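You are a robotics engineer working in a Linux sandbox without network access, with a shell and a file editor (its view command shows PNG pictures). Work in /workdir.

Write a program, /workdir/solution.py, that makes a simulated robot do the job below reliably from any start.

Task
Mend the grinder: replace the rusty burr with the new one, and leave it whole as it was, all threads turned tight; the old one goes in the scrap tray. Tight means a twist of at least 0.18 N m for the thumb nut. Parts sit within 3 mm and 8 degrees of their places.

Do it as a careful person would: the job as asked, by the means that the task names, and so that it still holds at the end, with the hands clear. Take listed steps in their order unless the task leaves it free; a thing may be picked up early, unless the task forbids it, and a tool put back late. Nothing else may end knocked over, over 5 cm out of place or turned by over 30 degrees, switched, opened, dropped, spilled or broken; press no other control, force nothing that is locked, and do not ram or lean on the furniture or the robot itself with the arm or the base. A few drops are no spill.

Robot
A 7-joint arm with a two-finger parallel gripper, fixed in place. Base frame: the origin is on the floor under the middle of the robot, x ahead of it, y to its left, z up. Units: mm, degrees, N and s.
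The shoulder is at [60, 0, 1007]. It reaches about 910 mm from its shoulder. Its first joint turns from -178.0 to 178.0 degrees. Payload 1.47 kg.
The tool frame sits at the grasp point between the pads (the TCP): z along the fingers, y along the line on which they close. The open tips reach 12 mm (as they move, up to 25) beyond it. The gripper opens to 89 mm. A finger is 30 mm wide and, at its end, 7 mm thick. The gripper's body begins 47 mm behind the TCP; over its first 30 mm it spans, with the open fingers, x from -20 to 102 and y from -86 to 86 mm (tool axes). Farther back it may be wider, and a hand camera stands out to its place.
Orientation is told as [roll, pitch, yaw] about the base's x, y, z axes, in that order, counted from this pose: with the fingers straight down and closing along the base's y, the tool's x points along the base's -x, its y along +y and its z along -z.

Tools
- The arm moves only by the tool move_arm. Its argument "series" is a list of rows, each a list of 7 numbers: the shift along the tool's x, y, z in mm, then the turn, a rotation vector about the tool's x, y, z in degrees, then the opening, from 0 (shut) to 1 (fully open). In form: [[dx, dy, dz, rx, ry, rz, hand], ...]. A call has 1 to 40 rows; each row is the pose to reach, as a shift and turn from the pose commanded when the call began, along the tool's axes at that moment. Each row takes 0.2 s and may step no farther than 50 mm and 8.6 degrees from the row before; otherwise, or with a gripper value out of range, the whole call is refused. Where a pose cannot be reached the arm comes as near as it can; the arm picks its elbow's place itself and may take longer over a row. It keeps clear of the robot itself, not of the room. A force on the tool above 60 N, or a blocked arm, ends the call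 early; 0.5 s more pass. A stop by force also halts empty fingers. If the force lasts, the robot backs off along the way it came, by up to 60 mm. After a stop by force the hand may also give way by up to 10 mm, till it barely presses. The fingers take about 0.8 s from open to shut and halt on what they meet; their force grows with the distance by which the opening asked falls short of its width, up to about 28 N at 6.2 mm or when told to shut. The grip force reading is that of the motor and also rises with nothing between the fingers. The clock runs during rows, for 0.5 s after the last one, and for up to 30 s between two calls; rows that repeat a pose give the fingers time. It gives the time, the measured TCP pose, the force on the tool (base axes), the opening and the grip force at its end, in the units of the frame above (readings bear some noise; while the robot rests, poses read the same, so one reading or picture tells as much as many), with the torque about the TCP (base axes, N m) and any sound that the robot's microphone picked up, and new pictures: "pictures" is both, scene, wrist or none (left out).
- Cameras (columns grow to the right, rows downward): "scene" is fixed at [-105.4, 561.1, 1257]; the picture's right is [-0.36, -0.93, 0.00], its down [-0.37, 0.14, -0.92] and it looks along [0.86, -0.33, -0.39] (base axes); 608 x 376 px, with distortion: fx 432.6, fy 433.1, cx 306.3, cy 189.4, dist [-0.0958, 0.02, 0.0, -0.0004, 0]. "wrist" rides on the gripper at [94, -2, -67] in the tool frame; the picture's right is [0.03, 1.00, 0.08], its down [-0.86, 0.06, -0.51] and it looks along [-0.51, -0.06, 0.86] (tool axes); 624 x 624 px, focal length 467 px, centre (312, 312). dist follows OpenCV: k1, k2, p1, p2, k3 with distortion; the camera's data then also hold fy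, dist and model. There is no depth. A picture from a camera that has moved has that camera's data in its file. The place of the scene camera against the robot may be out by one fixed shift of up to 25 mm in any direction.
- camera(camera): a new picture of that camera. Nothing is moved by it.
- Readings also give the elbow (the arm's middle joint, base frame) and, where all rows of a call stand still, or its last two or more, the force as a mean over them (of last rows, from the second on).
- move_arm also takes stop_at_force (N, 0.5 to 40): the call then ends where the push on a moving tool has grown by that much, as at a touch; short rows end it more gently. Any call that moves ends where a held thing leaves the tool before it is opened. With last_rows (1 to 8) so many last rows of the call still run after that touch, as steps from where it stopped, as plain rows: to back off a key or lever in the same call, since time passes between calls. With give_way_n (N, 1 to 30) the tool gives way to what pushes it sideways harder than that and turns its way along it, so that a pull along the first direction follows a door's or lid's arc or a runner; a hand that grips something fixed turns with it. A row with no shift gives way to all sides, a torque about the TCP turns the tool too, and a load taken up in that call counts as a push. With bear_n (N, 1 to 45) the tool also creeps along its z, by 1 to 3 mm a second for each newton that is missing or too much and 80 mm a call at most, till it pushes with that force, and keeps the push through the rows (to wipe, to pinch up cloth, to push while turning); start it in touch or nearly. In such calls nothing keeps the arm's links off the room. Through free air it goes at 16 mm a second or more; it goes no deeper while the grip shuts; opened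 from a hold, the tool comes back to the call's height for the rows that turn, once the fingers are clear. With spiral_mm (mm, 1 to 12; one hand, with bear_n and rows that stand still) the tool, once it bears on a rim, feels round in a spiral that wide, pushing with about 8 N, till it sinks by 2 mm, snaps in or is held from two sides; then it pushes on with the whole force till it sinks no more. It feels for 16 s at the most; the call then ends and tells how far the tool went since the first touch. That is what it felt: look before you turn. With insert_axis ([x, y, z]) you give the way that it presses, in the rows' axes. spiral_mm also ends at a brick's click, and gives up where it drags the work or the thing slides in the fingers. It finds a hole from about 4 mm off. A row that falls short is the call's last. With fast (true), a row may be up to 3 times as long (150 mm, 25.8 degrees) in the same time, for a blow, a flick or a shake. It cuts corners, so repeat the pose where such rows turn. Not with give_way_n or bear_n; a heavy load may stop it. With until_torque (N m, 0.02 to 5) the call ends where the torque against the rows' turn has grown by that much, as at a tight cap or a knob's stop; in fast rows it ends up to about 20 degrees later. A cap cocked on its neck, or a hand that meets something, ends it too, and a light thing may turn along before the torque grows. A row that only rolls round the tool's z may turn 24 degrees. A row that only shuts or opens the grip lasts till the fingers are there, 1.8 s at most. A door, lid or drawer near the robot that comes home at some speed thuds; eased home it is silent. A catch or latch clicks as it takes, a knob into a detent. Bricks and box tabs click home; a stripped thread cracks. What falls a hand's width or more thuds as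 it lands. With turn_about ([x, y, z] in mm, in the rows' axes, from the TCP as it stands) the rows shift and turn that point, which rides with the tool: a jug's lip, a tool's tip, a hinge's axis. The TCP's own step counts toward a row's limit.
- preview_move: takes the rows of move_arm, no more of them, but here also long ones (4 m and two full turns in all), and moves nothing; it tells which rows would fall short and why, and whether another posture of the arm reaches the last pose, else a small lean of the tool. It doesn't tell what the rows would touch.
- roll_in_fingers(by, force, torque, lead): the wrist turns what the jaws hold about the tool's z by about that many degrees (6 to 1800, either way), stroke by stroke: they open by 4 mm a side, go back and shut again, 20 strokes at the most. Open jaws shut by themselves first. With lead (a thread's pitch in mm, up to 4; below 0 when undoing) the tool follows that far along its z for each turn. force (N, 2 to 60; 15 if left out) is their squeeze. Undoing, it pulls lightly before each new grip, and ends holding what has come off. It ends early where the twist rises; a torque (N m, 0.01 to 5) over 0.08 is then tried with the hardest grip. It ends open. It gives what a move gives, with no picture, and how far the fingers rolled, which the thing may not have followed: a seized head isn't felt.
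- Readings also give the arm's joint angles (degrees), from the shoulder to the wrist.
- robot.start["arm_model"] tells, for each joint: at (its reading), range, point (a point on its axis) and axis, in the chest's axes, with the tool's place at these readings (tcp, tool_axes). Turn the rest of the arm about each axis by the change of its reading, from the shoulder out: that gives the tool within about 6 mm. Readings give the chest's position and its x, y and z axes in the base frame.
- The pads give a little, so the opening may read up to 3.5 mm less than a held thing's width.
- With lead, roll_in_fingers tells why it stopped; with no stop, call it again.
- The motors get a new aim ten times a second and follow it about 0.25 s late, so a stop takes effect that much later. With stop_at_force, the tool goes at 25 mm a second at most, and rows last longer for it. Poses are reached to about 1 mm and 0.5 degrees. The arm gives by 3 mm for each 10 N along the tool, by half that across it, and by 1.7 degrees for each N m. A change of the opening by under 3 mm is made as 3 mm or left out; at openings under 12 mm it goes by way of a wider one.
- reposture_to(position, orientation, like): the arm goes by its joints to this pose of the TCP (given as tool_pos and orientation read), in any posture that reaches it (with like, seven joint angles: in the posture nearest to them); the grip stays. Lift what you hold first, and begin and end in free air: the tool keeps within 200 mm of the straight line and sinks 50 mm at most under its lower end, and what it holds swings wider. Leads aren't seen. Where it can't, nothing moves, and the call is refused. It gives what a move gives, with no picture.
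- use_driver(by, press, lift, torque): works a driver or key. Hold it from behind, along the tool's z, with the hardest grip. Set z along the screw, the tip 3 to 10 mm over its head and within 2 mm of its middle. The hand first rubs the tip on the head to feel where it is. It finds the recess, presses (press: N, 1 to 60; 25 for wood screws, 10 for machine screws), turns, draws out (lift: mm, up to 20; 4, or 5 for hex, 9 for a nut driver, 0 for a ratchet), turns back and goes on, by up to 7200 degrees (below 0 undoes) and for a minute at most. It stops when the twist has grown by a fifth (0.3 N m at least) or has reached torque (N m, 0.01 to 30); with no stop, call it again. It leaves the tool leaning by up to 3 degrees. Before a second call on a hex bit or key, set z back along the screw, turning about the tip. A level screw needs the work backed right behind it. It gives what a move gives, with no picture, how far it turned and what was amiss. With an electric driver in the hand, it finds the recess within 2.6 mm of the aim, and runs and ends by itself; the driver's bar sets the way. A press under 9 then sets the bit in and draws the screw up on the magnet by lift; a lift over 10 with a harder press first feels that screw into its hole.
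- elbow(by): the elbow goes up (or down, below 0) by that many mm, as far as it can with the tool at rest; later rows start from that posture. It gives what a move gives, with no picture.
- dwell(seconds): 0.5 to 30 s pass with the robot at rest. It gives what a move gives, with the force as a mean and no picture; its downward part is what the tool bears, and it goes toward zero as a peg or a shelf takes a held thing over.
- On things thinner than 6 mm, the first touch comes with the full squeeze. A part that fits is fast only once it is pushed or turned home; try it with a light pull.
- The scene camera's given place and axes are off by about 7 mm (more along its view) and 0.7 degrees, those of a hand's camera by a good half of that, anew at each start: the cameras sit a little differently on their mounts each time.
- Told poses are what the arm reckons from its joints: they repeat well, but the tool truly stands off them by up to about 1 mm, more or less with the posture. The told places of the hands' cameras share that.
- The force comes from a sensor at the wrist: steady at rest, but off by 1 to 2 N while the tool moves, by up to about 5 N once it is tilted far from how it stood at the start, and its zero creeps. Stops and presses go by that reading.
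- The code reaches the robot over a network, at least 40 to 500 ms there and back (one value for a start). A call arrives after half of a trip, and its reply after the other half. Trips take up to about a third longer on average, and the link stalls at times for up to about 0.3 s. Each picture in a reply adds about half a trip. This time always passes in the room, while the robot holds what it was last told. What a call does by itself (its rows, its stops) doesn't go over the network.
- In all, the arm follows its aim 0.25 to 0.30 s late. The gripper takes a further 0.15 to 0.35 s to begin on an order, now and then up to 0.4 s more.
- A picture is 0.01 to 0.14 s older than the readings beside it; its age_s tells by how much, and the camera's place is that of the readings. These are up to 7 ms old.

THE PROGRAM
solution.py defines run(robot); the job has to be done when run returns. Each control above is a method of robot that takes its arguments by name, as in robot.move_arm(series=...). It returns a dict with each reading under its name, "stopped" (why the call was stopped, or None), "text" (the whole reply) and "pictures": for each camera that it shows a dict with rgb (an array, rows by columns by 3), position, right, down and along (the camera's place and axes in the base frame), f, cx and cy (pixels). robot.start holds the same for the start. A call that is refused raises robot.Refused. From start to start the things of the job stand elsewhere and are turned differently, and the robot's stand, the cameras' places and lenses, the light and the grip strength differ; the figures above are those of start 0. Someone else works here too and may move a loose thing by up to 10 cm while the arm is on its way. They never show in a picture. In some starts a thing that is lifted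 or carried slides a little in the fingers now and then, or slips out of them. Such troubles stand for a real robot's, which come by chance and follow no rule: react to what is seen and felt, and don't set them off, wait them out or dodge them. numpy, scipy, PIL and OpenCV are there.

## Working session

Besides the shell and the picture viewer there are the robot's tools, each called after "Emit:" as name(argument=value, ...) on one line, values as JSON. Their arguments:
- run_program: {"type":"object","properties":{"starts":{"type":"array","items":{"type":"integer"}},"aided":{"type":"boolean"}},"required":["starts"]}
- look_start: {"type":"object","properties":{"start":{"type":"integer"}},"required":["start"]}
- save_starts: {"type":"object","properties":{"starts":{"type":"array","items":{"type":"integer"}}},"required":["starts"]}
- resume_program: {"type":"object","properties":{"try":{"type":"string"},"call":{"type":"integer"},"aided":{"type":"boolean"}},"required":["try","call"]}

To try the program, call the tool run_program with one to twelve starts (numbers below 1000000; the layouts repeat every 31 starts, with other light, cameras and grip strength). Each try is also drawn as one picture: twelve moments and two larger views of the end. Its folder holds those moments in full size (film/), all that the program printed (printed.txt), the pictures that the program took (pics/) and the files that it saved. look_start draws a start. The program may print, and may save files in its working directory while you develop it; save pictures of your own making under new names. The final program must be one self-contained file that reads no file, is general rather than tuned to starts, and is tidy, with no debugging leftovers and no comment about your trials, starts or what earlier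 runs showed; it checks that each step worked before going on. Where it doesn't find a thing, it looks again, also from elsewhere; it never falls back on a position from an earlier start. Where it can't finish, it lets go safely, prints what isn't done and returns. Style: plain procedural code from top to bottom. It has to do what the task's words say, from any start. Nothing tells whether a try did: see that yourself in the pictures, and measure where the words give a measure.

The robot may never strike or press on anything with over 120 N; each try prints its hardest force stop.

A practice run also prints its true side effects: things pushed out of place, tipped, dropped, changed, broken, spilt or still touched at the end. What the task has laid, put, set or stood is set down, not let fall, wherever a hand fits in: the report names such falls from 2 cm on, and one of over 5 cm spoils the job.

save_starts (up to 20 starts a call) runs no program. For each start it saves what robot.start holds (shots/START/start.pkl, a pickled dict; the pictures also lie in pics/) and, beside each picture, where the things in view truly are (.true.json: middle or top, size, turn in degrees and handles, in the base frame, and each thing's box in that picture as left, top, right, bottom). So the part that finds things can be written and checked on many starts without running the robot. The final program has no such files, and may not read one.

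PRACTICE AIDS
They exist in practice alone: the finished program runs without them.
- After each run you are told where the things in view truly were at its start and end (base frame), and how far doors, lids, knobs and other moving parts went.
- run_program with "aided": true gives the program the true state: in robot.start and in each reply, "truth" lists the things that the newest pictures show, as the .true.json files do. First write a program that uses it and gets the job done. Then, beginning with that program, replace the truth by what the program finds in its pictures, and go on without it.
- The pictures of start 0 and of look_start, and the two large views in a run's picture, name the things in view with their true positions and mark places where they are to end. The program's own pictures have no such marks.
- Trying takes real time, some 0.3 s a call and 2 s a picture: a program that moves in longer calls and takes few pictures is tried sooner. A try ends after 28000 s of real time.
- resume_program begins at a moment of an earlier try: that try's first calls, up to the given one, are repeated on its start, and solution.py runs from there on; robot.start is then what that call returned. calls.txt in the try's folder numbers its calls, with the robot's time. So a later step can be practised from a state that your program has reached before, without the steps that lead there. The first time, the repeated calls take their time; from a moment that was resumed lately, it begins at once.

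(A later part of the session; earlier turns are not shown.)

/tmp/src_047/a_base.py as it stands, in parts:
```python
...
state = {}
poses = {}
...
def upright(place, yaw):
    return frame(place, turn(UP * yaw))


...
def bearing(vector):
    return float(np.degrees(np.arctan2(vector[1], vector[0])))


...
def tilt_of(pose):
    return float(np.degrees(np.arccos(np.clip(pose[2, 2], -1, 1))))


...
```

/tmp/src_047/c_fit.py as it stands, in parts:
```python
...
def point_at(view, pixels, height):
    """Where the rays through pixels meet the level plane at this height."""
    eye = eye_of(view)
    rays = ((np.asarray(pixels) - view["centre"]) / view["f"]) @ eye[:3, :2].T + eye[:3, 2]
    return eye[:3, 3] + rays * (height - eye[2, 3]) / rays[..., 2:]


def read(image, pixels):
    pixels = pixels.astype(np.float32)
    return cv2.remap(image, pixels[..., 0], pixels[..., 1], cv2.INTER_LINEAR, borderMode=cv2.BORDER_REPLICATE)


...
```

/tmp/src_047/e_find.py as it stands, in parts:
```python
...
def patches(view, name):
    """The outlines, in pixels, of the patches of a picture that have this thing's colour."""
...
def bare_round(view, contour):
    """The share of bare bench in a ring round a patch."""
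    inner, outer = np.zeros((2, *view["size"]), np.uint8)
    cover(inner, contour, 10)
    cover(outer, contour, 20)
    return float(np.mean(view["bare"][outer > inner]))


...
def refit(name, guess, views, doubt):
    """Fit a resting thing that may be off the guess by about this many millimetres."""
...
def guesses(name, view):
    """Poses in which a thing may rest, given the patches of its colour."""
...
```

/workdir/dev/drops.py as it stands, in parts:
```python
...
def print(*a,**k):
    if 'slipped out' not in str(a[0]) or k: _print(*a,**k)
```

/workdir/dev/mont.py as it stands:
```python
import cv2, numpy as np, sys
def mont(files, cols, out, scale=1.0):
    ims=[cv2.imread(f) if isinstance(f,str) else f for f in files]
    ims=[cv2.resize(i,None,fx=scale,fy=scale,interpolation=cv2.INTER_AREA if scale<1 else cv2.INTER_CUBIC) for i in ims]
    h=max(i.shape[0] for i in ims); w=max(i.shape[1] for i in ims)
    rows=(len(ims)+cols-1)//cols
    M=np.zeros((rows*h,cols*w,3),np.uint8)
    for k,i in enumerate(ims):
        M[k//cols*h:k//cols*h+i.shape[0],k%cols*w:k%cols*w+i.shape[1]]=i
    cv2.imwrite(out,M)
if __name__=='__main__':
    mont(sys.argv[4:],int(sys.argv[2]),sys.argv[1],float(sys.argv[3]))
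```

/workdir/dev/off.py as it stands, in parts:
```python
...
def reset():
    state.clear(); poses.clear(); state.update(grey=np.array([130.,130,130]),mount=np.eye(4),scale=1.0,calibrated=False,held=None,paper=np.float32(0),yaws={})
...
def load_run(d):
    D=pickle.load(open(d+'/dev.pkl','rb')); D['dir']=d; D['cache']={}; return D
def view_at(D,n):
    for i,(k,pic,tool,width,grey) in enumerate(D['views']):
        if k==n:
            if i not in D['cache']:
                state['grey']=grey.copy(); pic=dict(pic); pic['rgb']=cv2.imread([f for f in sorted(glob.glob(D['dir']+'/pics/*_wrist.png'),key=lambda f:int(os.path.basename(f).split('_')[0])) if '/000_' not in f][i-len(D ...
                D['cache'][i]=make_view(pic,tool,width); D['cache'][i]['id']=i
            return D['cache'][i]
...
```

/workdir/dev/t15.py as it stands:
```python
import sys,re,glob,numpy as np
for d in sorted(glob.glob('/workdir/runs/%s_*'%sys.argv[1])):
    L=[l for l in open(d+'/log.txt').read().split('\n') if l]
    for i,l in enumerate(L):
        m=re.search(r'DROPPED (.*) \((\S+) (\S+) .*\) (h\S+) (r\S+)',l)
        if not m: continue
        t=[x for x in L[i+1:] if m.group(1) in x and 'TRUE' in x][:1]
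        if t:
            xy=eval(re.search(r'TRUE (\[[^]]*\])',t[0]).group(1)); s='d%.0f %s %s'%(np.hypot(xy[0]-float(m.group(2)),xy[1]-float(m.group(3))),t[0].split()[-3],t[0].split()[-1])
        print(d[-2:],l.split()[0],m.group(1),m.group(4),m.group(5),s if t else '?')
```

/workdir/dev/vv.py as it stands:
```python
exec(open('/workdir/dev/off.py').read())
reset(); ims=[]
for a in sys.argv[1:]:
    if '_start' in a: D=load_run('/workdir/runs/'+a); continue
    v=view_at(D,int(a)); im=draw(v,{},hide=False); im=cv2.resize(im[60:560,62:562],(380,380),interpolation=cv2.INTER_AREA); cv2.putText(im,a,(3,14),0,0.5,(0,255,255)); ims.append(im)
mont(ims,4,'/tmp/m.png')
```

```bash
cd /workdir && d=runs/050_start63; sed -n "$(grep -n 'transfer thumb nut shaft' $d/log.txt | head -1 | cut -d: -f1),+14p" $d/log.txt | cut -c1-150; n=$(grep -n "blocked" $d/moves.txt | head -1 | cut -d: -f1); sed -n "$((n-7)),$((n+2))p" $d/moves.txt | dev/c 150; d=runs/050_start57; sed -n "$(grep -n 'transfer hopper shaft' $d/log.txt | head -1 | cut -d: -f1),+12p" $d/log.txt | cut -c1-150
```

```text
348   643  > transfer thumb nut shaft
351   650    track thumb nut True q0.85 (834.6 61.3 760.1 y61.1 t93.7) TRUE [828.0, 49.0] z740.0 y-30.0 t90
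354   655    check_lie thumb nut (834.4 60.7 759.2 y-13.2 t90.6) top -119 up 0.57 tipped 0.85 TRUE [828.0, 49.0] z740.0 y-30.0 t90
357   663    feel False tool-target [-0.1  0.4  1. ] F [-1.0, 0.4, 1.9]
358   664    feel True tool-target [-0.3  0.1  5. ] F [-1.0, 0.0, 1.7]
358   664    > free_the_hand
360   667    > search thumb nut
364   675      spot thumb nut True (835.0 61.4 759.5 y62.1 t91.7) TRUE [828.0, 49.0] z740.0 y-30.0 t90
366   678      spot thumb nut True (828.5 50.1 745.3 y-4.0 t0.0) TRUE [828.0, 49.0] z740.0 y-30.0 t90
368   681    track thumb nut True q0.63 (828.3 49.5 745.3 y-5.8 t0.0) TRUE [828.0, 49.0] z740.0 y-30.0 t90
371   685    check_lie thumb nut (827.3 49.8 772.4 y-50.8 t173.6) top -5 up 0.73 tipped 0.82 TRUE [828.0, 49.0] z740.0 y-30.0 t90
376   694    feel False tool-target [ 0.  -0.4  0.1] F [-0.8, 0.1, 0.0]
377   695    feel False tool-target [0.4 0.6 0.8] F [-0.6, 0.3, 0.1]
378   697    grasp thumb nut w 28.4 q0.73 hold [-0.2  0.   9.8] [174.6   0.8  29.4] TRUE [828.0, 49.0] z740.0 y-30.0 t90
379   698    feel False tool-target [-0.2 -0.8 -0.6] F [-0.9, 0.2, -0.9]
400   739 10 {'sf': 4} [701.4,213.5,781.8] [0.2,-10.0,65.6] F [-0.5,0.2,-0.1] T [-0.04,-0.1,-0.01] w 40.8 J [28,50,-16,78,26,50,116] 
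401   741 5 {'sf': 3} [700.7,213.8,778.5] [-0.3,-10.0,65.2] F [-0.7,0.2,-0.2] T [-0.02,-0.12,-0.01] w 40.8 J [28,50,-16,79,26,48,116] 
402   742 2  [700.7,213.8,778.6] [-0.3,-10.0,65.2] F [-0.4,0.1,-0.3] T [-0.01,-0.09,0.0] w 25.2 J [28,50,-16,79,26,48,116] 
403   744 5 {'sf': 8} [700.0,213.9,790.8] [-0.3,-10.0,65.2] F [-0.9,0.0,-1.3] T [0.01,-0.15,-0.02] w 25.2 J [28,48,-16,79,26,49,116] 
404   745 2  [700.6,213.9,830.1] [-0.2,-10.0,65.2] F [-1.0,0.2,-1.1] T [-0.02,-0.15,-0.02] w 25.2 J [29,45,-18,78,25,54,118] 
405   747 4  [699.9,213.7,924.5] [-0.2,-9.9,65.2] F [-0.7,0.1,-1.0] T [-0.03,-0.12,-0.01] w 25.2 J [29,40,-19,72,22,65,121] 
406   752 25  [697.6,217.7,924.8] [0.1,62.1,-161.2] F [-1.0,0.2,-0.4] T [-0.01,-0.02,-0.08] w 25.2 J [19,29,0,122,0,-34,0] 
407   754 5  [707.5,218.2,890.7] [-0.4,64.4,-161.7] F [-0.9,0.2,-0.2] T [-0.04,0.0,-0.11] w 25.2 J [17,37,2,119,1,-40,-1] stopped in row 5: the arm wa
408   758 14 {'sf': 8} [707.6,219.4,932.3] [0.3,64.8,-161.0] F [-1.3,0.4,-0.6] T [-0.03,-0.07,-0.13] w 25.2 J [17,31,2,120,1,-36,-2] 
409   759 2  [706.8,219.6,972.5] [0.3,64.8,-161.0] F [-1.5,0.0,-0.7] T [0.01,-0.09,-0.08] w 25.2 J [18,25,2,121,2,-31,-2] 
244   438  > transfer hopper shaft
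246   443    track hopper True q0.86 (227.5 574.3 748.2 y164.5 t0.0) TRUE [228.0, 574.0] z748.0 y-16.0 t0
251   454    feel False tool-target [ 0.2 -0.1 -0.3] F [0.0, 0.4, 0.2]
252   456    feel False tool-target [ 0.1 -0.2  0.4] F [0.4, 0.3, 0.4]
254   458    grasp hopper w 21.9 q0.84 hold [-0.4  0.  79.6] [-0.1  0.2 -0. ] TRUE [228.0, 574.0] z748.0 y-16.0 t0
255   460    feel False tool-target [-0.4  0.  -0.8] F [0.4, 0.2, -2.8]
255   460    > thread_on
259   466      track grinder True q0.95 (424.2 560.8 748.2 y62.1 t0.0) TRUE [423.0, 557.0] z748.0 y-28.0 t0
259   466      check_hold q0.82 hold [-0.4  0.  79.6] [-0.1  0.2 -0. ] (424.0 561.0 931.8 y152.1 t0.4) TRUE [425.0, 561.0] z929.0 y-26.0 t0
264   482      feel True tool-target [-0.4 -0.4 10.6] F [0.3, -0.3, -1.2]
266   489      feel True tool-target [-0.4 -0.7  8.6] F [-0.1, -0.5, -0.1]
271   494      feel True tool-target [ 0.  -0.1 10.3] F [0.1, -2.4, -2.6]
273   501      feel True tool-target [-0.1  1.5  8.1] F [0.7, -0.7, -1.2]
```

```bash
cd /workdir && python3 dev/t15.py 050 | sort -k3,3; d=runs/050_start57; sed -n "$(grep -n 'transfer hopper shaft' $d/log.txt | head -1 | cut -d: -f1),+70p" $d/log.txt | sed -n '14,70p' | grep -v "feel True" | cut -c1-150 | head -16; grep "transfer new burr" -A16 $d/log.txt | tail -7 | cut -c1-150; python3 dev/vv.py 050_start57 244 259
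```

```text
56 150 crank h186 r40 d195 z744.0 t87
57 487 crank h175 r41 d129 z745.0 t83
57 508 crank h212 r203 d59 z744.0 t87
57 533 crank h92 r250 d65 z744.0 t87
59 134 crank h90 r391 d62 z744.0 t83
59 418 crank h42 r438 d46 z744.0 t83
59 482 crank h57 r256 d6 z743.0 t87
64 130 crank h163 r298 d86 z728.0 t83
64 357 crank h12 r400 d35 z731.0 t0
65 135 crank h46 r322 d7 z731.0 t0
66 284 crank h34 r276 d20 z735.0 t83
66 332 crank h173 r39 d330 z-6.0 t87
57 399 hopper h159 r170 d49 z719.0 t68
59 338 hopper h176 r89 d67 z719.0 t68
60 160 hopper h184 r212 d91 z716.0 t94
61 150 hopper h180 r76 d74 z711.0 t68
62 179 hopper h183 r16 d4 z826.0 t40
63 174 hopper h51 r222 d75 z723.0 t68
63 281 hopper h14 r223 d3 z745.0 t0
64 259 hopper h100 r148 d108 z704.0 t68
65 159 hopper h31 r481 d70 z711.0 t68
65 259 hopper h17 r249 d11 z731.0 t0
65 281 hopper h173 r76 d135 z694.0 t100
55 225 new burr h135 r166 d12 z730.0 t114
55 410 new burr h45 r222 d0 z743.0 t0
55 435 new burr h175 r103 ?
64 208 new burr h13 r279 d3 z731.0 t0
58 188 rusty burr h161 r314 d21 z735.0 t180
58 262 rusty burr h142 r453 d310 z-18.0 t114
61 176 rusty burr h154 r225 d332 z-4.0 t0
56 123 thumb nut h188 r28 d7 z862.0 t55
58 116 thumb nut h180 r188 d200 z730.0 t90
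61 100 thumb nut h179 r124 d228 z731.0 t90
62 116 thumb nut h40 r207 d66 z737.0 t90
63 127 thumb nut h189 r167 d217 z740.0 t90
66 97 thumb nut h180 r154 d50 z733.0 t90
372   660      SETBACK the hopper does not go down the shaft
372   660    > free_the_hand
373   664      feel False tool-target [0.5 0.9 0.2] F [0.1, 0.3, -2.9]
373   664      > set_down
378   672        check_hold q0.79 hold [-0.7 -0.2 84. ] [-0.1  0.2 -0. ] (227.0 572.9 775.9 y162.8 t0.1) TRUE [228.0, 573.0] z776.0 y-17.0 t0
379   674        feel False tool-target [-0.4  0.5  0.2] F [0.1, 0.1, -2.7]
382   680    > search hopper
384   683      spot hopper True (228.7 575.5 748.2 y149.2 t0.0) TRUE [229.0, 575.0] z748.0 y-31.0 t0
386   686      spot hopper True (228.5 575.2 748.2 y149.1 t0.0) TRUE [229.0, 575.0] z748.0 y-31.0 t0
388   689    track hopper True q0.88 (228.4 574.6 748.2 y149.1 t0.0) TRUE [229.0, 575.0] z748.0 y-31.0 t0
393   700    feel False tool-target [0.2 0.1 0.7] F [-0.1, 0.0, 0.4]
394   702    feel False tool-target [-0.3  0.  -0.4] F [0.3, 0.3, 0.1]
396   704    grasp hopper w 21.2 q0.84 hold [-1.2 -0.2 78.5] [ 0.1 -0.5 -0. ] TRUE [229.0, 575.0] z748.0 y-31.0 t0
397   706    feel False tool-target [-0.1 -0.3 -0.3] F [0.3, 0.3, -3.4]
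397   706    > thread_on
399   709      DROPPED hopper (254.7 573.7 908.8 y147.3 t3.8) h159 r170
240   431      feel True tool-target [0.1 0.3 5. ] F [0.6, 0.8, 1.4]
244   438    track grinder True q0.91 (424.0 561.0 748.2 y62.2 t0.0) TRUE [423.0, 557.0] z748.0 y-28.0 t0
244   438    track new burr True q0.61 (424.1 561.2 826.7 y0.3 t0.0) TRUE [425.0, 560.0] z828.0 y8.0 t0
244   438  > transfer hopper shaft
246   443    track hopper True q0.86 (227.5 574.3 748.2 y164.5 t0.0) TRUE [228.0, 574.0] z748.0 y-16.0 t0
251   454    feel False tool-target [ 0.2 -0.1 -0.3] F [0.0, 0.4, 0.2]
252   456    feel False tool-target [ 0.1 -0.2  0.4] F [0.4, 0.3, 0.4]
```

```bash
cd /workdir && d=runs/050_start56; grep -A8 "DROPPED crank" $d/log.txt | cut -c1-120; n=$(grep -n "reposture" $d/moves.txt | sed -n 4p | cut -d: -f1); sed -n "$((n+16)),$((n+34))p" $d/moves.txt | sed 's/F \[.*w / /' | dev/c 170; ls $d/pics | grep png | tr '\n' ' '; cat dev/vv.py; d=runs/050_start55; grep -A22 "DROPPED new" $d/log.txt | head -40 | grep -v "search\|free_the" | cut -c1-150; python3 dev/vv.py 050_start56 155 157 159 050_start62 184
```

```text
150   240      DROPPED crank (515.7 370.3 936.5 y18.9 t6.8) h186 r40
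151   242      SETBACK the crank slipped out of the fingers
151   242    > free_the_hand
153   244    > search crank
155   247      spot crank False  TRUE [682.0, 472.0] z744.0 y156.0 t87
157   250      spot crank False  TRUE [682.0, 472.0] z744.0 y156.0 t87
159   253      spot crank False  TRUE [682.0, 472.0] z744.0 y156.0 t87
161   256      spot crank False  TRUE [682.0, 472.0] z744.0 y156.0 t87
163   260      spot crank False  TRUE [682.0, 472.0] z744.0 y156.0 t87
180   291 reposture_to 0  [383.9,-392.3,1194.0] [3.8,31.7,128.4]  88.9 J [-26,-17,-18,108,-15,57,12] 
181   292 1 pic [384.3,-392.0,1193.9] [4.0,31.7,128.6]  88.9 J [-26,-17,-18,108,-15,57,12] 
182   294 reposture_to 0  [145.1,-502.4,1193.9] [3.9,31.8,98.8]  88.9 J [-73,-16,-4,109,-8,56,8] 
183   295 1 pic [145.0,-502.3,1193.9] [4.0,31.8,98.9]  88.9 J [-73,-16,-5,109,-9,56,8] 
184   300 reposture_to 0  [-25.3,501.6,1194.2] [4.1,31.9,-81.3]  88.9 J [98,-16,4,109,-6,56,6] 
185   301 1 pic [-24.9,501.6,1194.2] [4.1,31.9,-81.4]  88.9 J [98,-16,4,109,-5,56,6] 
186   304 reposture_to 0  [-262.8,392.5,1193.7] [3.8,31.8,-51.5]  88.9 J [126,-16,4,109,-5,56,5] 
187   305 1 pic [-264.1,392.3,1193.7] [3.9,31.8,-51.5]  88.9 J [126,-16,4,109,-5,56,5] 
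188   307 2  [-263.9,392.4,1193.7] [3.8,31.8,-51.5]  88.9 J [126,-16,4,109,-5,56,5] 
189   308 1  [-264.1,391.9,1203.9] [3.8,31.8,-51.5]  88.9 J [126,-16,5,107,-4,57,5] 
190   309 26  [-237.9,390.4,1197.8] [1.6,30.9,-55.3]  88.9 J [125,-19,3,110,-3,58,5] 
191   310 25  [-238.3,390.5,1197.7] [1.7,30.8,-55.2]  88.9 J [125,-19,3,110,-3,58,5] 
192   310 25  [-238.3,390.5,1197.7] [1.7,30.8,-55.2]  88.9 J [125,-19,3,110,-3,58,5] 
193   312 2  [-238.3,390.5,1197.7] [1.7,30.8,-55.2]  88.9 J [125,-19,3,110,-3,58,5] 
194   312 1  [-238.3,390.5,1207.1] [1.7,30.8,-55.2]  88.9 J [125,-18,4,108,-3,60,5] 
195   313 1  [-238.2,390.4,1207.3] [1.7,30.8,-55.2]  88.9 J [125,-18,4,108,-3,60,5] 
197   314 24  [-238.2,390.4,1207.3] [1.7,30.8,-55.2]  88.9 J [125,-18,4,108,-3,60,5] 
198   315 24  [-238.2,390.4,1207.3] [1.7,30.8,-55.2]  88.9 J [125,-18,4,108,-3,60,5] 
199   316 24  [-238.2,390.4,1207.3] [1.7,30.8,-55.2]  88.9 J [125,-18,4,108,-3,60,5] 
000_scene.png 000_wrist.png 002_wrist.png 005_wrist.png 007_wrist.png 010_wrist.png 012_wrist.png 015_wrist.png 018_wrist.png 022_wrist.png 025_wrist.png 034_wrist.png 052_wrist.png 062_wrist.png 073_wrist.png 083_wrist.png 093_wrist.png 104_wrist.png 116_wrist.png 128_wrist.png 140_wrist.png 156_wrist.png 158_wrist.png 160_wrist.png 162_wrist.png 163_wrist.png 166_wrist.png 170_wrist.png 178_wrist.png 186_wrist.png 188_wrist.png 190_wrist.png 192_wrist.png 195_wrist.png 197_wrist.png 199_wrist.png 201_wrist.png 203_wrist.png 206_wrist.png 208_wrist.png 210_wrist.png 212_wrist.png 215_wrist.png 217_wrist.png 219_wrist.png 221_wrist.png exec(open('/workdir/dev/off.py').read())
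reset(); ims=[]
for a in sys.argv[1:]:
    if '_start' in a: D=load_run('/workdir/runs/'+a); continue
    v=view_at(D,int(a)); im=draw(v,{},hide=False); im=cv2.resize(im[60:560,62:562],(380,380),interpolation=cv2.INTER_AREA); cv2.putText(im,a,(3,14),0,0.5,(0,255,255)); ims.append(im)
mont(ims,4,'/tmp/m.png')
225   404      DROPPED new burr (319.0 595.8 879.7 y18.5 t4.8) h135 r166
226   406      SETBACK the new burr slipped out of the fingers
230   413      spot new burr True (313.0 594.7 763.2 y-31.8 t113.9) TRUE [307.0, 596.0] z730.0 y125.0 t114
232   415      spot new burr True (296.1 591.9 764.5 y-152.7 t118.2) TRUE [307.0, 596.0] z730.0 y125.0 t114
234   418    track new burr True q0.67 (296.0 591.8 765.2 y-157.0 t120.6) TRUE [307.0, 596.0] z730.0 y125.0 t114
239   427    check_lie new burr (295.8 591.8 764.7 y-172.1 t119.0) top 16 up 0.51 tipped 0.70 TRUE [307.0, 596.0] z730.0 y125.0 t114
242   434    feel False tool-target [ 0.4  0.3 -0.5] F [-0.1, 0.0, 0.8]
243   436    feel False tool-target [-0.4 -0.2  0.6] F [-0.1, -0.3, 0.9]
244   438    grasp new burr w 36.3 q0.31 hold [-9.2 -0.  16.9] [-135.6   -2.2  115.8] TRUE [307.0, 596.0] z730.0 y125.0 t114
245   440    feel False tool-target [0.  0.3 0.6] F [0.0, 0.1, -0.3]
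245   440    > stand_up
248   452      feel True tool-target [-0.3  0.7 17.4] F [0.5, -1.0, 0.6]
256   466      spot new burr True (233.1 540.7 742.9 y54.8 t0.0) TRUE [232.0, 540.0] z743.0 y132.0 t0
258   468      spot new burr True (232.5 540.8 742.9 y-29.2 t0.0) TRUE [232.0, 540.0] z743.0 y132.0 t0
260   471    track new burr True q0.75 (232.4 540.4 742.9 y-28.0 t0.0) TRUE [232.0, 540.0] z743.0 y132.0 t0
265   480    check_lie new burr (232.4 540.4 742.9 y-28.0 t0.0) top 0 up 0.76 tipped 0.56 TRUE [232.0, 540.0] z743.0 y132.0 t0
272   492    feel False tool-target [-0.1 -0.1  0.2] F [0.6, -0.7, 0.1]
273   494    feel True tool-target [-0.7 -0.   2.6] F [0.4, -0.9, 1.2]
275   496    grasp new burr w 36.1 q0.83 hold [-13.3   0.2  27.3] [ -0.  -45.2   0. ] TRUE [232.0, 541.0] z743.0 y132.0 t0
--
410   750      DROPPED new burr (230.0 540.8 787.8 y39.9 t1.1) h45 r222
411   752      SETBACK the new burr slipped out of the fingers
415   759      spot new burr True (230.8 541.4 742.9 y-53.6 t0.0) TRUE [230.0, 541.0] z743.0 y-166.0 t0
417   761      spot new burr True (230.6 541.1 742.9 y38.8 t0.0) TRUE [230.0, 541.0] z743.0 y-166.0 t0
419   764    track new burr True q0.72 (230.5 540.8 742.9 y31.5 t0.0) TRUE [230.0, 541.0] z743.0 y-166.0 t0
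424   773    check_lie new burr (230.5 540.8 742.9 y31.5 t0.0) top 0 up 0.76 tipped 0.63 TRUE [230.0, 541.0] z743.0 y-166.0 t0
429   782    feel False tool-target [ 0.1  0.4 -0.2] F [-0.3, -0.4, 0.8]
430   785    feel True tool-target [ 0.5 -0.8  2.3] F [-0.1, -0.4, 1.0]
432   787    grasp new burr w 35.6 q0.86 hold [-13.    0.6  27.5] [  0.1 -45.   -0. ] TRUE [230.0, 541.0] z743.0 y-166.0 t0
433   789    feel False tool-target [-0.4  0.3 -1.1] F [-0.2, -0.3, -0.5]
433   789    > thread_on
435   793      DROPPED new burr (346.2 514.5 920.7 y31.3 t8.2) h175 r103
436   795      SETBACK the new burr slipped out of the fingers
```

View /tmp/m.png

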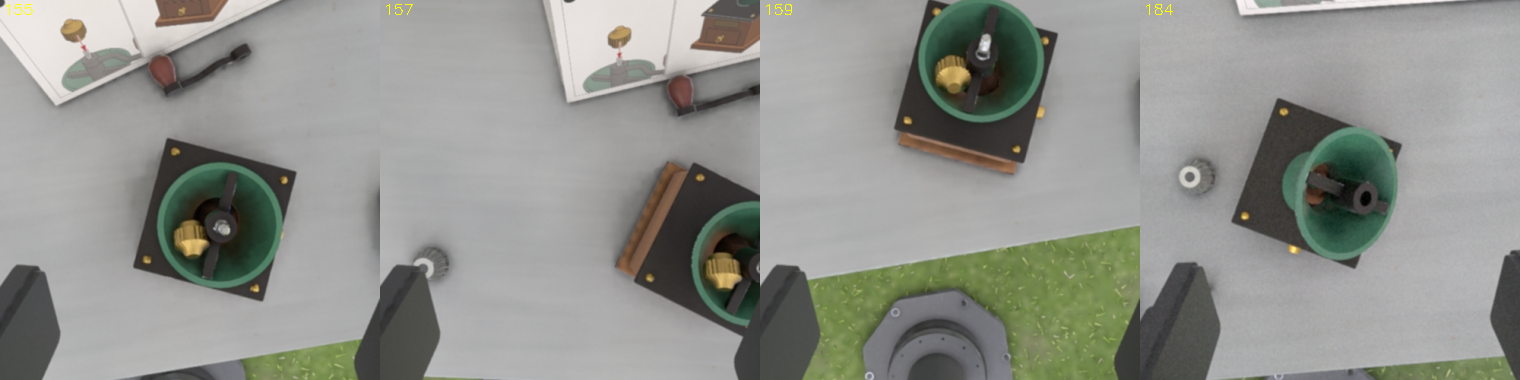

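```bash
cd /workdir && d=runs/050_start55; awk '$1>275 && $1<410' $d/log.txt | grep -v "search\|free_the\|spot\|feel False" | cut -c1-150; grep REFUSED runs/050_start56/log.txt | head -2 | cut -c1-300; sed -n 190p runs/050_start56/moves.txt | cut -c150-
```

```text
276   498    > thread_on
277   500      SETBACK the new burr slipped out of the fingers
285   513    track new burr True q0.71 (233.4 547.1 742.9 y-24.4 t0.0) TRUE [233.0, 547.0] z743.0 y116.0 t0
290   522    check_lie new burr (233.4 547.1 742.9 y-24.4 t0.0) top 0 up 0.77 tipped 0.57 TRUE [233.0, 547.0] z743.0 y116.0 t0
294   532    feel True tool-target [0.3 0.5 2.3] F [0.2, -0.4, 1.3]
296   535    grasp new burr w 36.1 q0.83 hold [-13.6   0.5  26.6] [  0.4 -44.9  -0.2] TRUE [233.0, 548.0] z743.0 y116.0 t0
297   536    > thread_on
299   540      SETBACK the new burr slipped out of the fingers
307   552    track new burr True q1.00 (261.1 538.6 768.5 y-174.9 t178.2) TRUE [261.0, 539.0] z743.0 y134.0 t180
312   563    check_lie new burr (261.2 538.6 768.6 y35.9 t177.7) top -15 up 0.20 tipped 0.95 TRUE [261.0, 539.0] z743.0 y134.0 t180
317   572    grasp new burr w 35.2 q0.94 hold [-5.9  0.6 11.9] [175.   -0.6 -31. ] TRUE [260.0, 539.0] z743.0 y135.0 t180
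318   574    > stand_up
321   585      feel True tool-target [-0.   0.3 18.7] F [0.1, -1.0, 0.8]
333   604    track new burr True q0.62 (245.1 546.2 764.8 y10.8 t119.3) TRUE [236.0, 550.0] z730.0 y147.0 t114
338   613    check_lie new burr (242.8 545.7 766.1 y10.0 t123.7) top -167 up 0.00 tipped 0.58 TRUE [236.0, 550.0] z730.0 y147.0 t114
351   640    track new burr True q0.61 (231.5 544.7 763.6 y157.9 t115.2) TRUE [236.0, 546.0] z730.0 y165.0 t114
356   649    check_lie new burr (227.4 552.4 762.1 y133.0 t100.5) top -31 up 0.45 tipped 0.62 TRUE [236.0, 546.0] z730.0 y165.0 t114
369   674    track new burr True q0.69 (237.5 542.2 763.3 y-116.9 t114.5) TRUE [243.0, 552.0] z730.0 y131.0 t114
374   683    check_lie new burr (237.3 542.4 763.7 y-120.9 t115.7) top 56 up 0.41 tipped 0.79 TRUE [243.0, 552.0] z730.0 y131.0 t114
379   694    grasp new burr w 36.1 q0.43 hold [-10.1   0.3  16.6] [ 133.4   -0.7 -120.2] TRUE [243.0, 552.0] z730.0 y130.0 t114
380   696    > stand_up
383   708      feel True tool-target [ 0.1  0.3 18. ] F [0.3, -1.0, 0.8]
389   716      REFUSED reposture_to it found no way there; nothing moved
395   723    track new burr True q0.75 (230.5 542.2 742.9 y37.5 t0.0) TRUE [230.0, 542.0] z743.0 y-162.0 t0
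400   733    check_lie new burr (230.5 542.2 742.9 y37.5 t0.0) top 0 up 0.77 tipped 0.58 TRUE [230.0, 542.0] z743.0 y-162.0 t0
406   745    feel True tool-target [ 0.8 -0.3  2.4] F [0.6, -0.7, 0.1]
408   747    grasp new burr w 35.2 q0.83 hold [-13.8  -0.   26.2] [  0.1 -45.1  -0. ] TRUE [230.0, 542.0] z743.0 y-162.0 t0
409   749    > thread_on
196   313      REFUSED reposture_to it found no way there; nothing moved
203   319      REFUSED reposture_to it found no way there; nothing moved
 
```

```bash
cd /workdir && cat dev/off.py | head -60; cat > /tmp/t.py <<'EOF'
exec(open('/workdir/dev/off.py').read())
import pickle
reset(); D=load_run('/workdir/runs/050_start56'); st,ps=pickle.loads(D['snaps'][0][2]); state.update(st); poses.update(ps)
poses['crank']=upright((515,370,936),19)
v=view_at(D,155)
for c in patches(v,'crank'):
    p=point_at(v,c,state['bench']+28)[:,:2].astype(np.float32); m,r=cv2.minEnclosingCircle(p); print(np.round(m),round(2*r),cv2.contourArea(p)/r**2,bare_round(v,c))
R=sorted([(refit('crank',g,[v],7)) for g in guesses('crank',v)],key=lambda x:-x[1])[:4]
for p,q in R: print(q,p[:3,3],tilt_of(p),bearing(p[:3,0]))
EOF
python3 /tmp/t.py
```

```text
import glob, pickle, sys, time
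for _f in sorted(glob.glob('/workdir/src/*.py')): exec(compile(open(_f).read(),_f,'exec'))
sys.path.insert(0,'/workdir/dev')
from mont import mont
np.set_printoptions(precision=2,suppress=True,linewidth=170)
def toolof(r): return frame(r['tool_pos'],Rotation.from_euler('xyz',r['orientation'],degrees=True).as_matrix()@np.diag([-1.,1,-1]))
def reset():
    state.clear(); poses.clear(); state.update(grey=np.array([130.,130,130]),mount=np.eye(4),scale=1.0,calibrated=False,held=None,paper=np.float32(0),yaws={})
def views_of(d):
    L=pickle.load(open(d+'/log.pkl','rb'))
    return [make_view(r['cam'],toolof(r),r['gripper_width']) for r in L],L
def tscale(T):
    g=T['coffee grinder']; return sum(g['size'])/(134+142+173)*0.95/0.9386
def draw(view,items,others=None,z=1,crop=None,hide=True):
    im=(np.clip(view['colour']/1.7,0,1)**0.75*255).astype(np.uint8)[:,:,::-1].copy()
    im=cv2.resize(im,None,fx=z,fy=z,interpolation=cv2.INTER_CUBIC)
    m=hidden_by(view,others or {})
    allp=[]
    for n,p in items.items():
        for cue,pts,sp,no in outline(view,n,p,m):
            allp.append(sp)
            for q in sp:
                x,y=((q+0.5)*z).astype(int); im[y,x]=(255,0,255); im[y,x-1]=(255,0,255)
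    if hide:
        cs,_=cv2.findContours(cv2.resize(m,None,fx=z,fy=z,interpolation=cv2.INTER_NEAREST),cv2.RETR_LIST,cv2.CHAIN_APPROX_NONE); cv2.drawContours(im,cs,-1,(255,255,0))
    if crop and allp:
        a=np.vstack(allp); c=(a.min(0)+a.max(0))/2*z
        im=cv2.getRectSubPix(im,(crop,crop),(float(int(c[0]))+.5,float(int(c[1]))+.5))
    return im
import os
def load_run(d):
    D=pickle.load(open(d+'/dev.pkl','rb')); D['dir']=d; D['cache']={}; return D
def view_at(D,n):
    for i,(k,pic,tool,width,grey) in enumerate(D['views']):
        if k==n:
            if i not in D['cache']:
                state['grey']=grey.copy(); pic=dict(pic); pic['rgb']=cv2.imread([f for f in sorted(glob.glob(D['dir']+'/pics/*_wrist.png'),key=lambda f:int(os.path.basename(f).split('_')[0])) if '/000_' not in f][i-len(D['views'])])[:,:,::-1]
                D['cache'][i]=make_view(pic,tool,width); D['cache'][i]['id']=i
            return D['cache'][i]
def best_fit(D,n,name):
    F=[f for f in D['fits'] if f[0]==n and f[1]==name]; f=max(F,key=lambda f:f[5])
    state.update(mount=f[6],scale=f[7],calibrated=True); return f
def show_fit(D,n,name,z=2,crop=380):
    f=best_fit(D,n,name); im=draw(view_at(D,n),{name:f[4]},f[8],z=z,crop=crop)
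    cv2.putText(im,'%d %s %.2f'%(n,name,f[5]),(3,14),0,0.5,(0,255,255)); return im
def rechart(D):
    n,_,blob=D['snaps'][0]; st,ps=pickle.loads(blob); state.update(st); poses.clear(); poses.update(ps)
    l=[l for l in open(D['dir']+'/log.txt') if 'calibrate True' in l][0]; n=int(l.split()[0])
    ns=[v[0] for v in D['views'] if v[0]<=n][:-3]
    chart([view_at(D,k) for k in ns])
[566. 328.] 11 0.5395093561365983 0.0
[642. 489.] 32 2.248048199310631 0.08500244259892525
[610. 573.] 6 1.8209576948468065 0.0
[692. 516.] 28 0.2851907657076522 0.0
0.08333333333333333 [550.85 351.07 909.37] 0.7144405199002325 169.32252975502962
0.08 [550.92 351.09 893.36] 1.4846719533296386 153.68800588223894
0.06870229007633588 [550.89 351.03 901.62] 0.5358718574884361 164.41372583524733
0.061224489795918366 [550.88 351.06 912.07] 0.8815955157437959 -1.4481207919584234
```

```bash
cd /workdir && d=runs/050_start57; grep -A9 "transfer crank open" $d/log.txt | cut -c1-150; n=$(grep -A2 "transfer crank open" $d/log.txt | grep "track crank" | awk '{print $1}'); awk -v n=$n '$1>n && $1<n+9' $d/moves.txt | dev/c 90; m=$(grep "track new burr" runs/050_start60/log.txt | head -1 | awk '{print $1}'); s=$(grep -A12 "transfer crank open" $d/log.txt | grep "spot crank" | head -1| awk '{print $1}'); python3 dev/vv.py 050_start57 $n $s 050_start60 $m
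```

```text
633  1148  > transfer crank open bench
635  1151    track crank True q0.84 (480.4 496.7 748.2 y48.4 t0.0) TRUE [510.0, 530.0] z748.0 y49.0 t0
642  1160    feel True tool-target [ 0.2 -0.4 73.8] F [-0.4, -0.3, 1.7]
642  1160    > free_the_hand
644  1163    > search crank
646  1165      spot crank True (480.5 497.7 748.2 y48.2 t0.0) TRUE [510.0, 530.0] z748.0 y49.0 t0
648  1169      spot crank True (480.4 496.9 748.2 y48.5 t0.0) TRUE [510.0, 530.0] z748.0 y49.0 t0
649  1171    track crank True q0.84 (480.4 496.8 748.2 y48.5 t0.0) TRUE [510.0, 530.0] z748.0 y49.0 t0
656  1180    feel True tool-target [ 0.2  0.9 73.7] F [-0.7, -0.1, 1.5]
656  1180    > free_the_hand
636  1153 6  [480.4,497.1,902.0] [0.0,0.0,-131.6] F [-0.1,0.1,0.5] T [0.02,-0.03,-0.01] w 
637  1154 2  [479.8,496.4,864.7] [0.0,0.1,-131.6] F [-0.3,0.7,1.9] T [-0.08,-0.06,-0.01] w
638  1155 1  [481.2,496.5,866.5] [0.0,0.1,-131.6] F [-0.2,0.3,0.7] T [-0.01,-0.04,-0.01] w
639  1156 1  [479.5,497.4,865.1] [0.0,0.1,-131.6] F [-0.2,0.2,0.8] T [-0.01,-0.04,-0.01] w
640  1157 1  [481.1,496.3,866.5] [-0.2,-0.3,-131.6] F [-0.3,0.0,0.6] T [0.01,-0.06,-0.01] 
641  1158 2  [481.0,496.2,866.3] [-0.2,-0.3,-131.6] F [0.0,-0.1,0.9] T [0.02,-0.01,-0.01] 
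642  1160 30 {'sf': 4} [480.6,496.3,853.0] [-0.3,-0.4,-131.6] F [-0.4,-0.3,1.7] T [0.01,-0
643  1162 2  [480.6,496.4,853.0] [-0.2,-0.4,-131.6] F [-0.1,0.2,0.8] T [-0.01,-0.02,-0.01]
```

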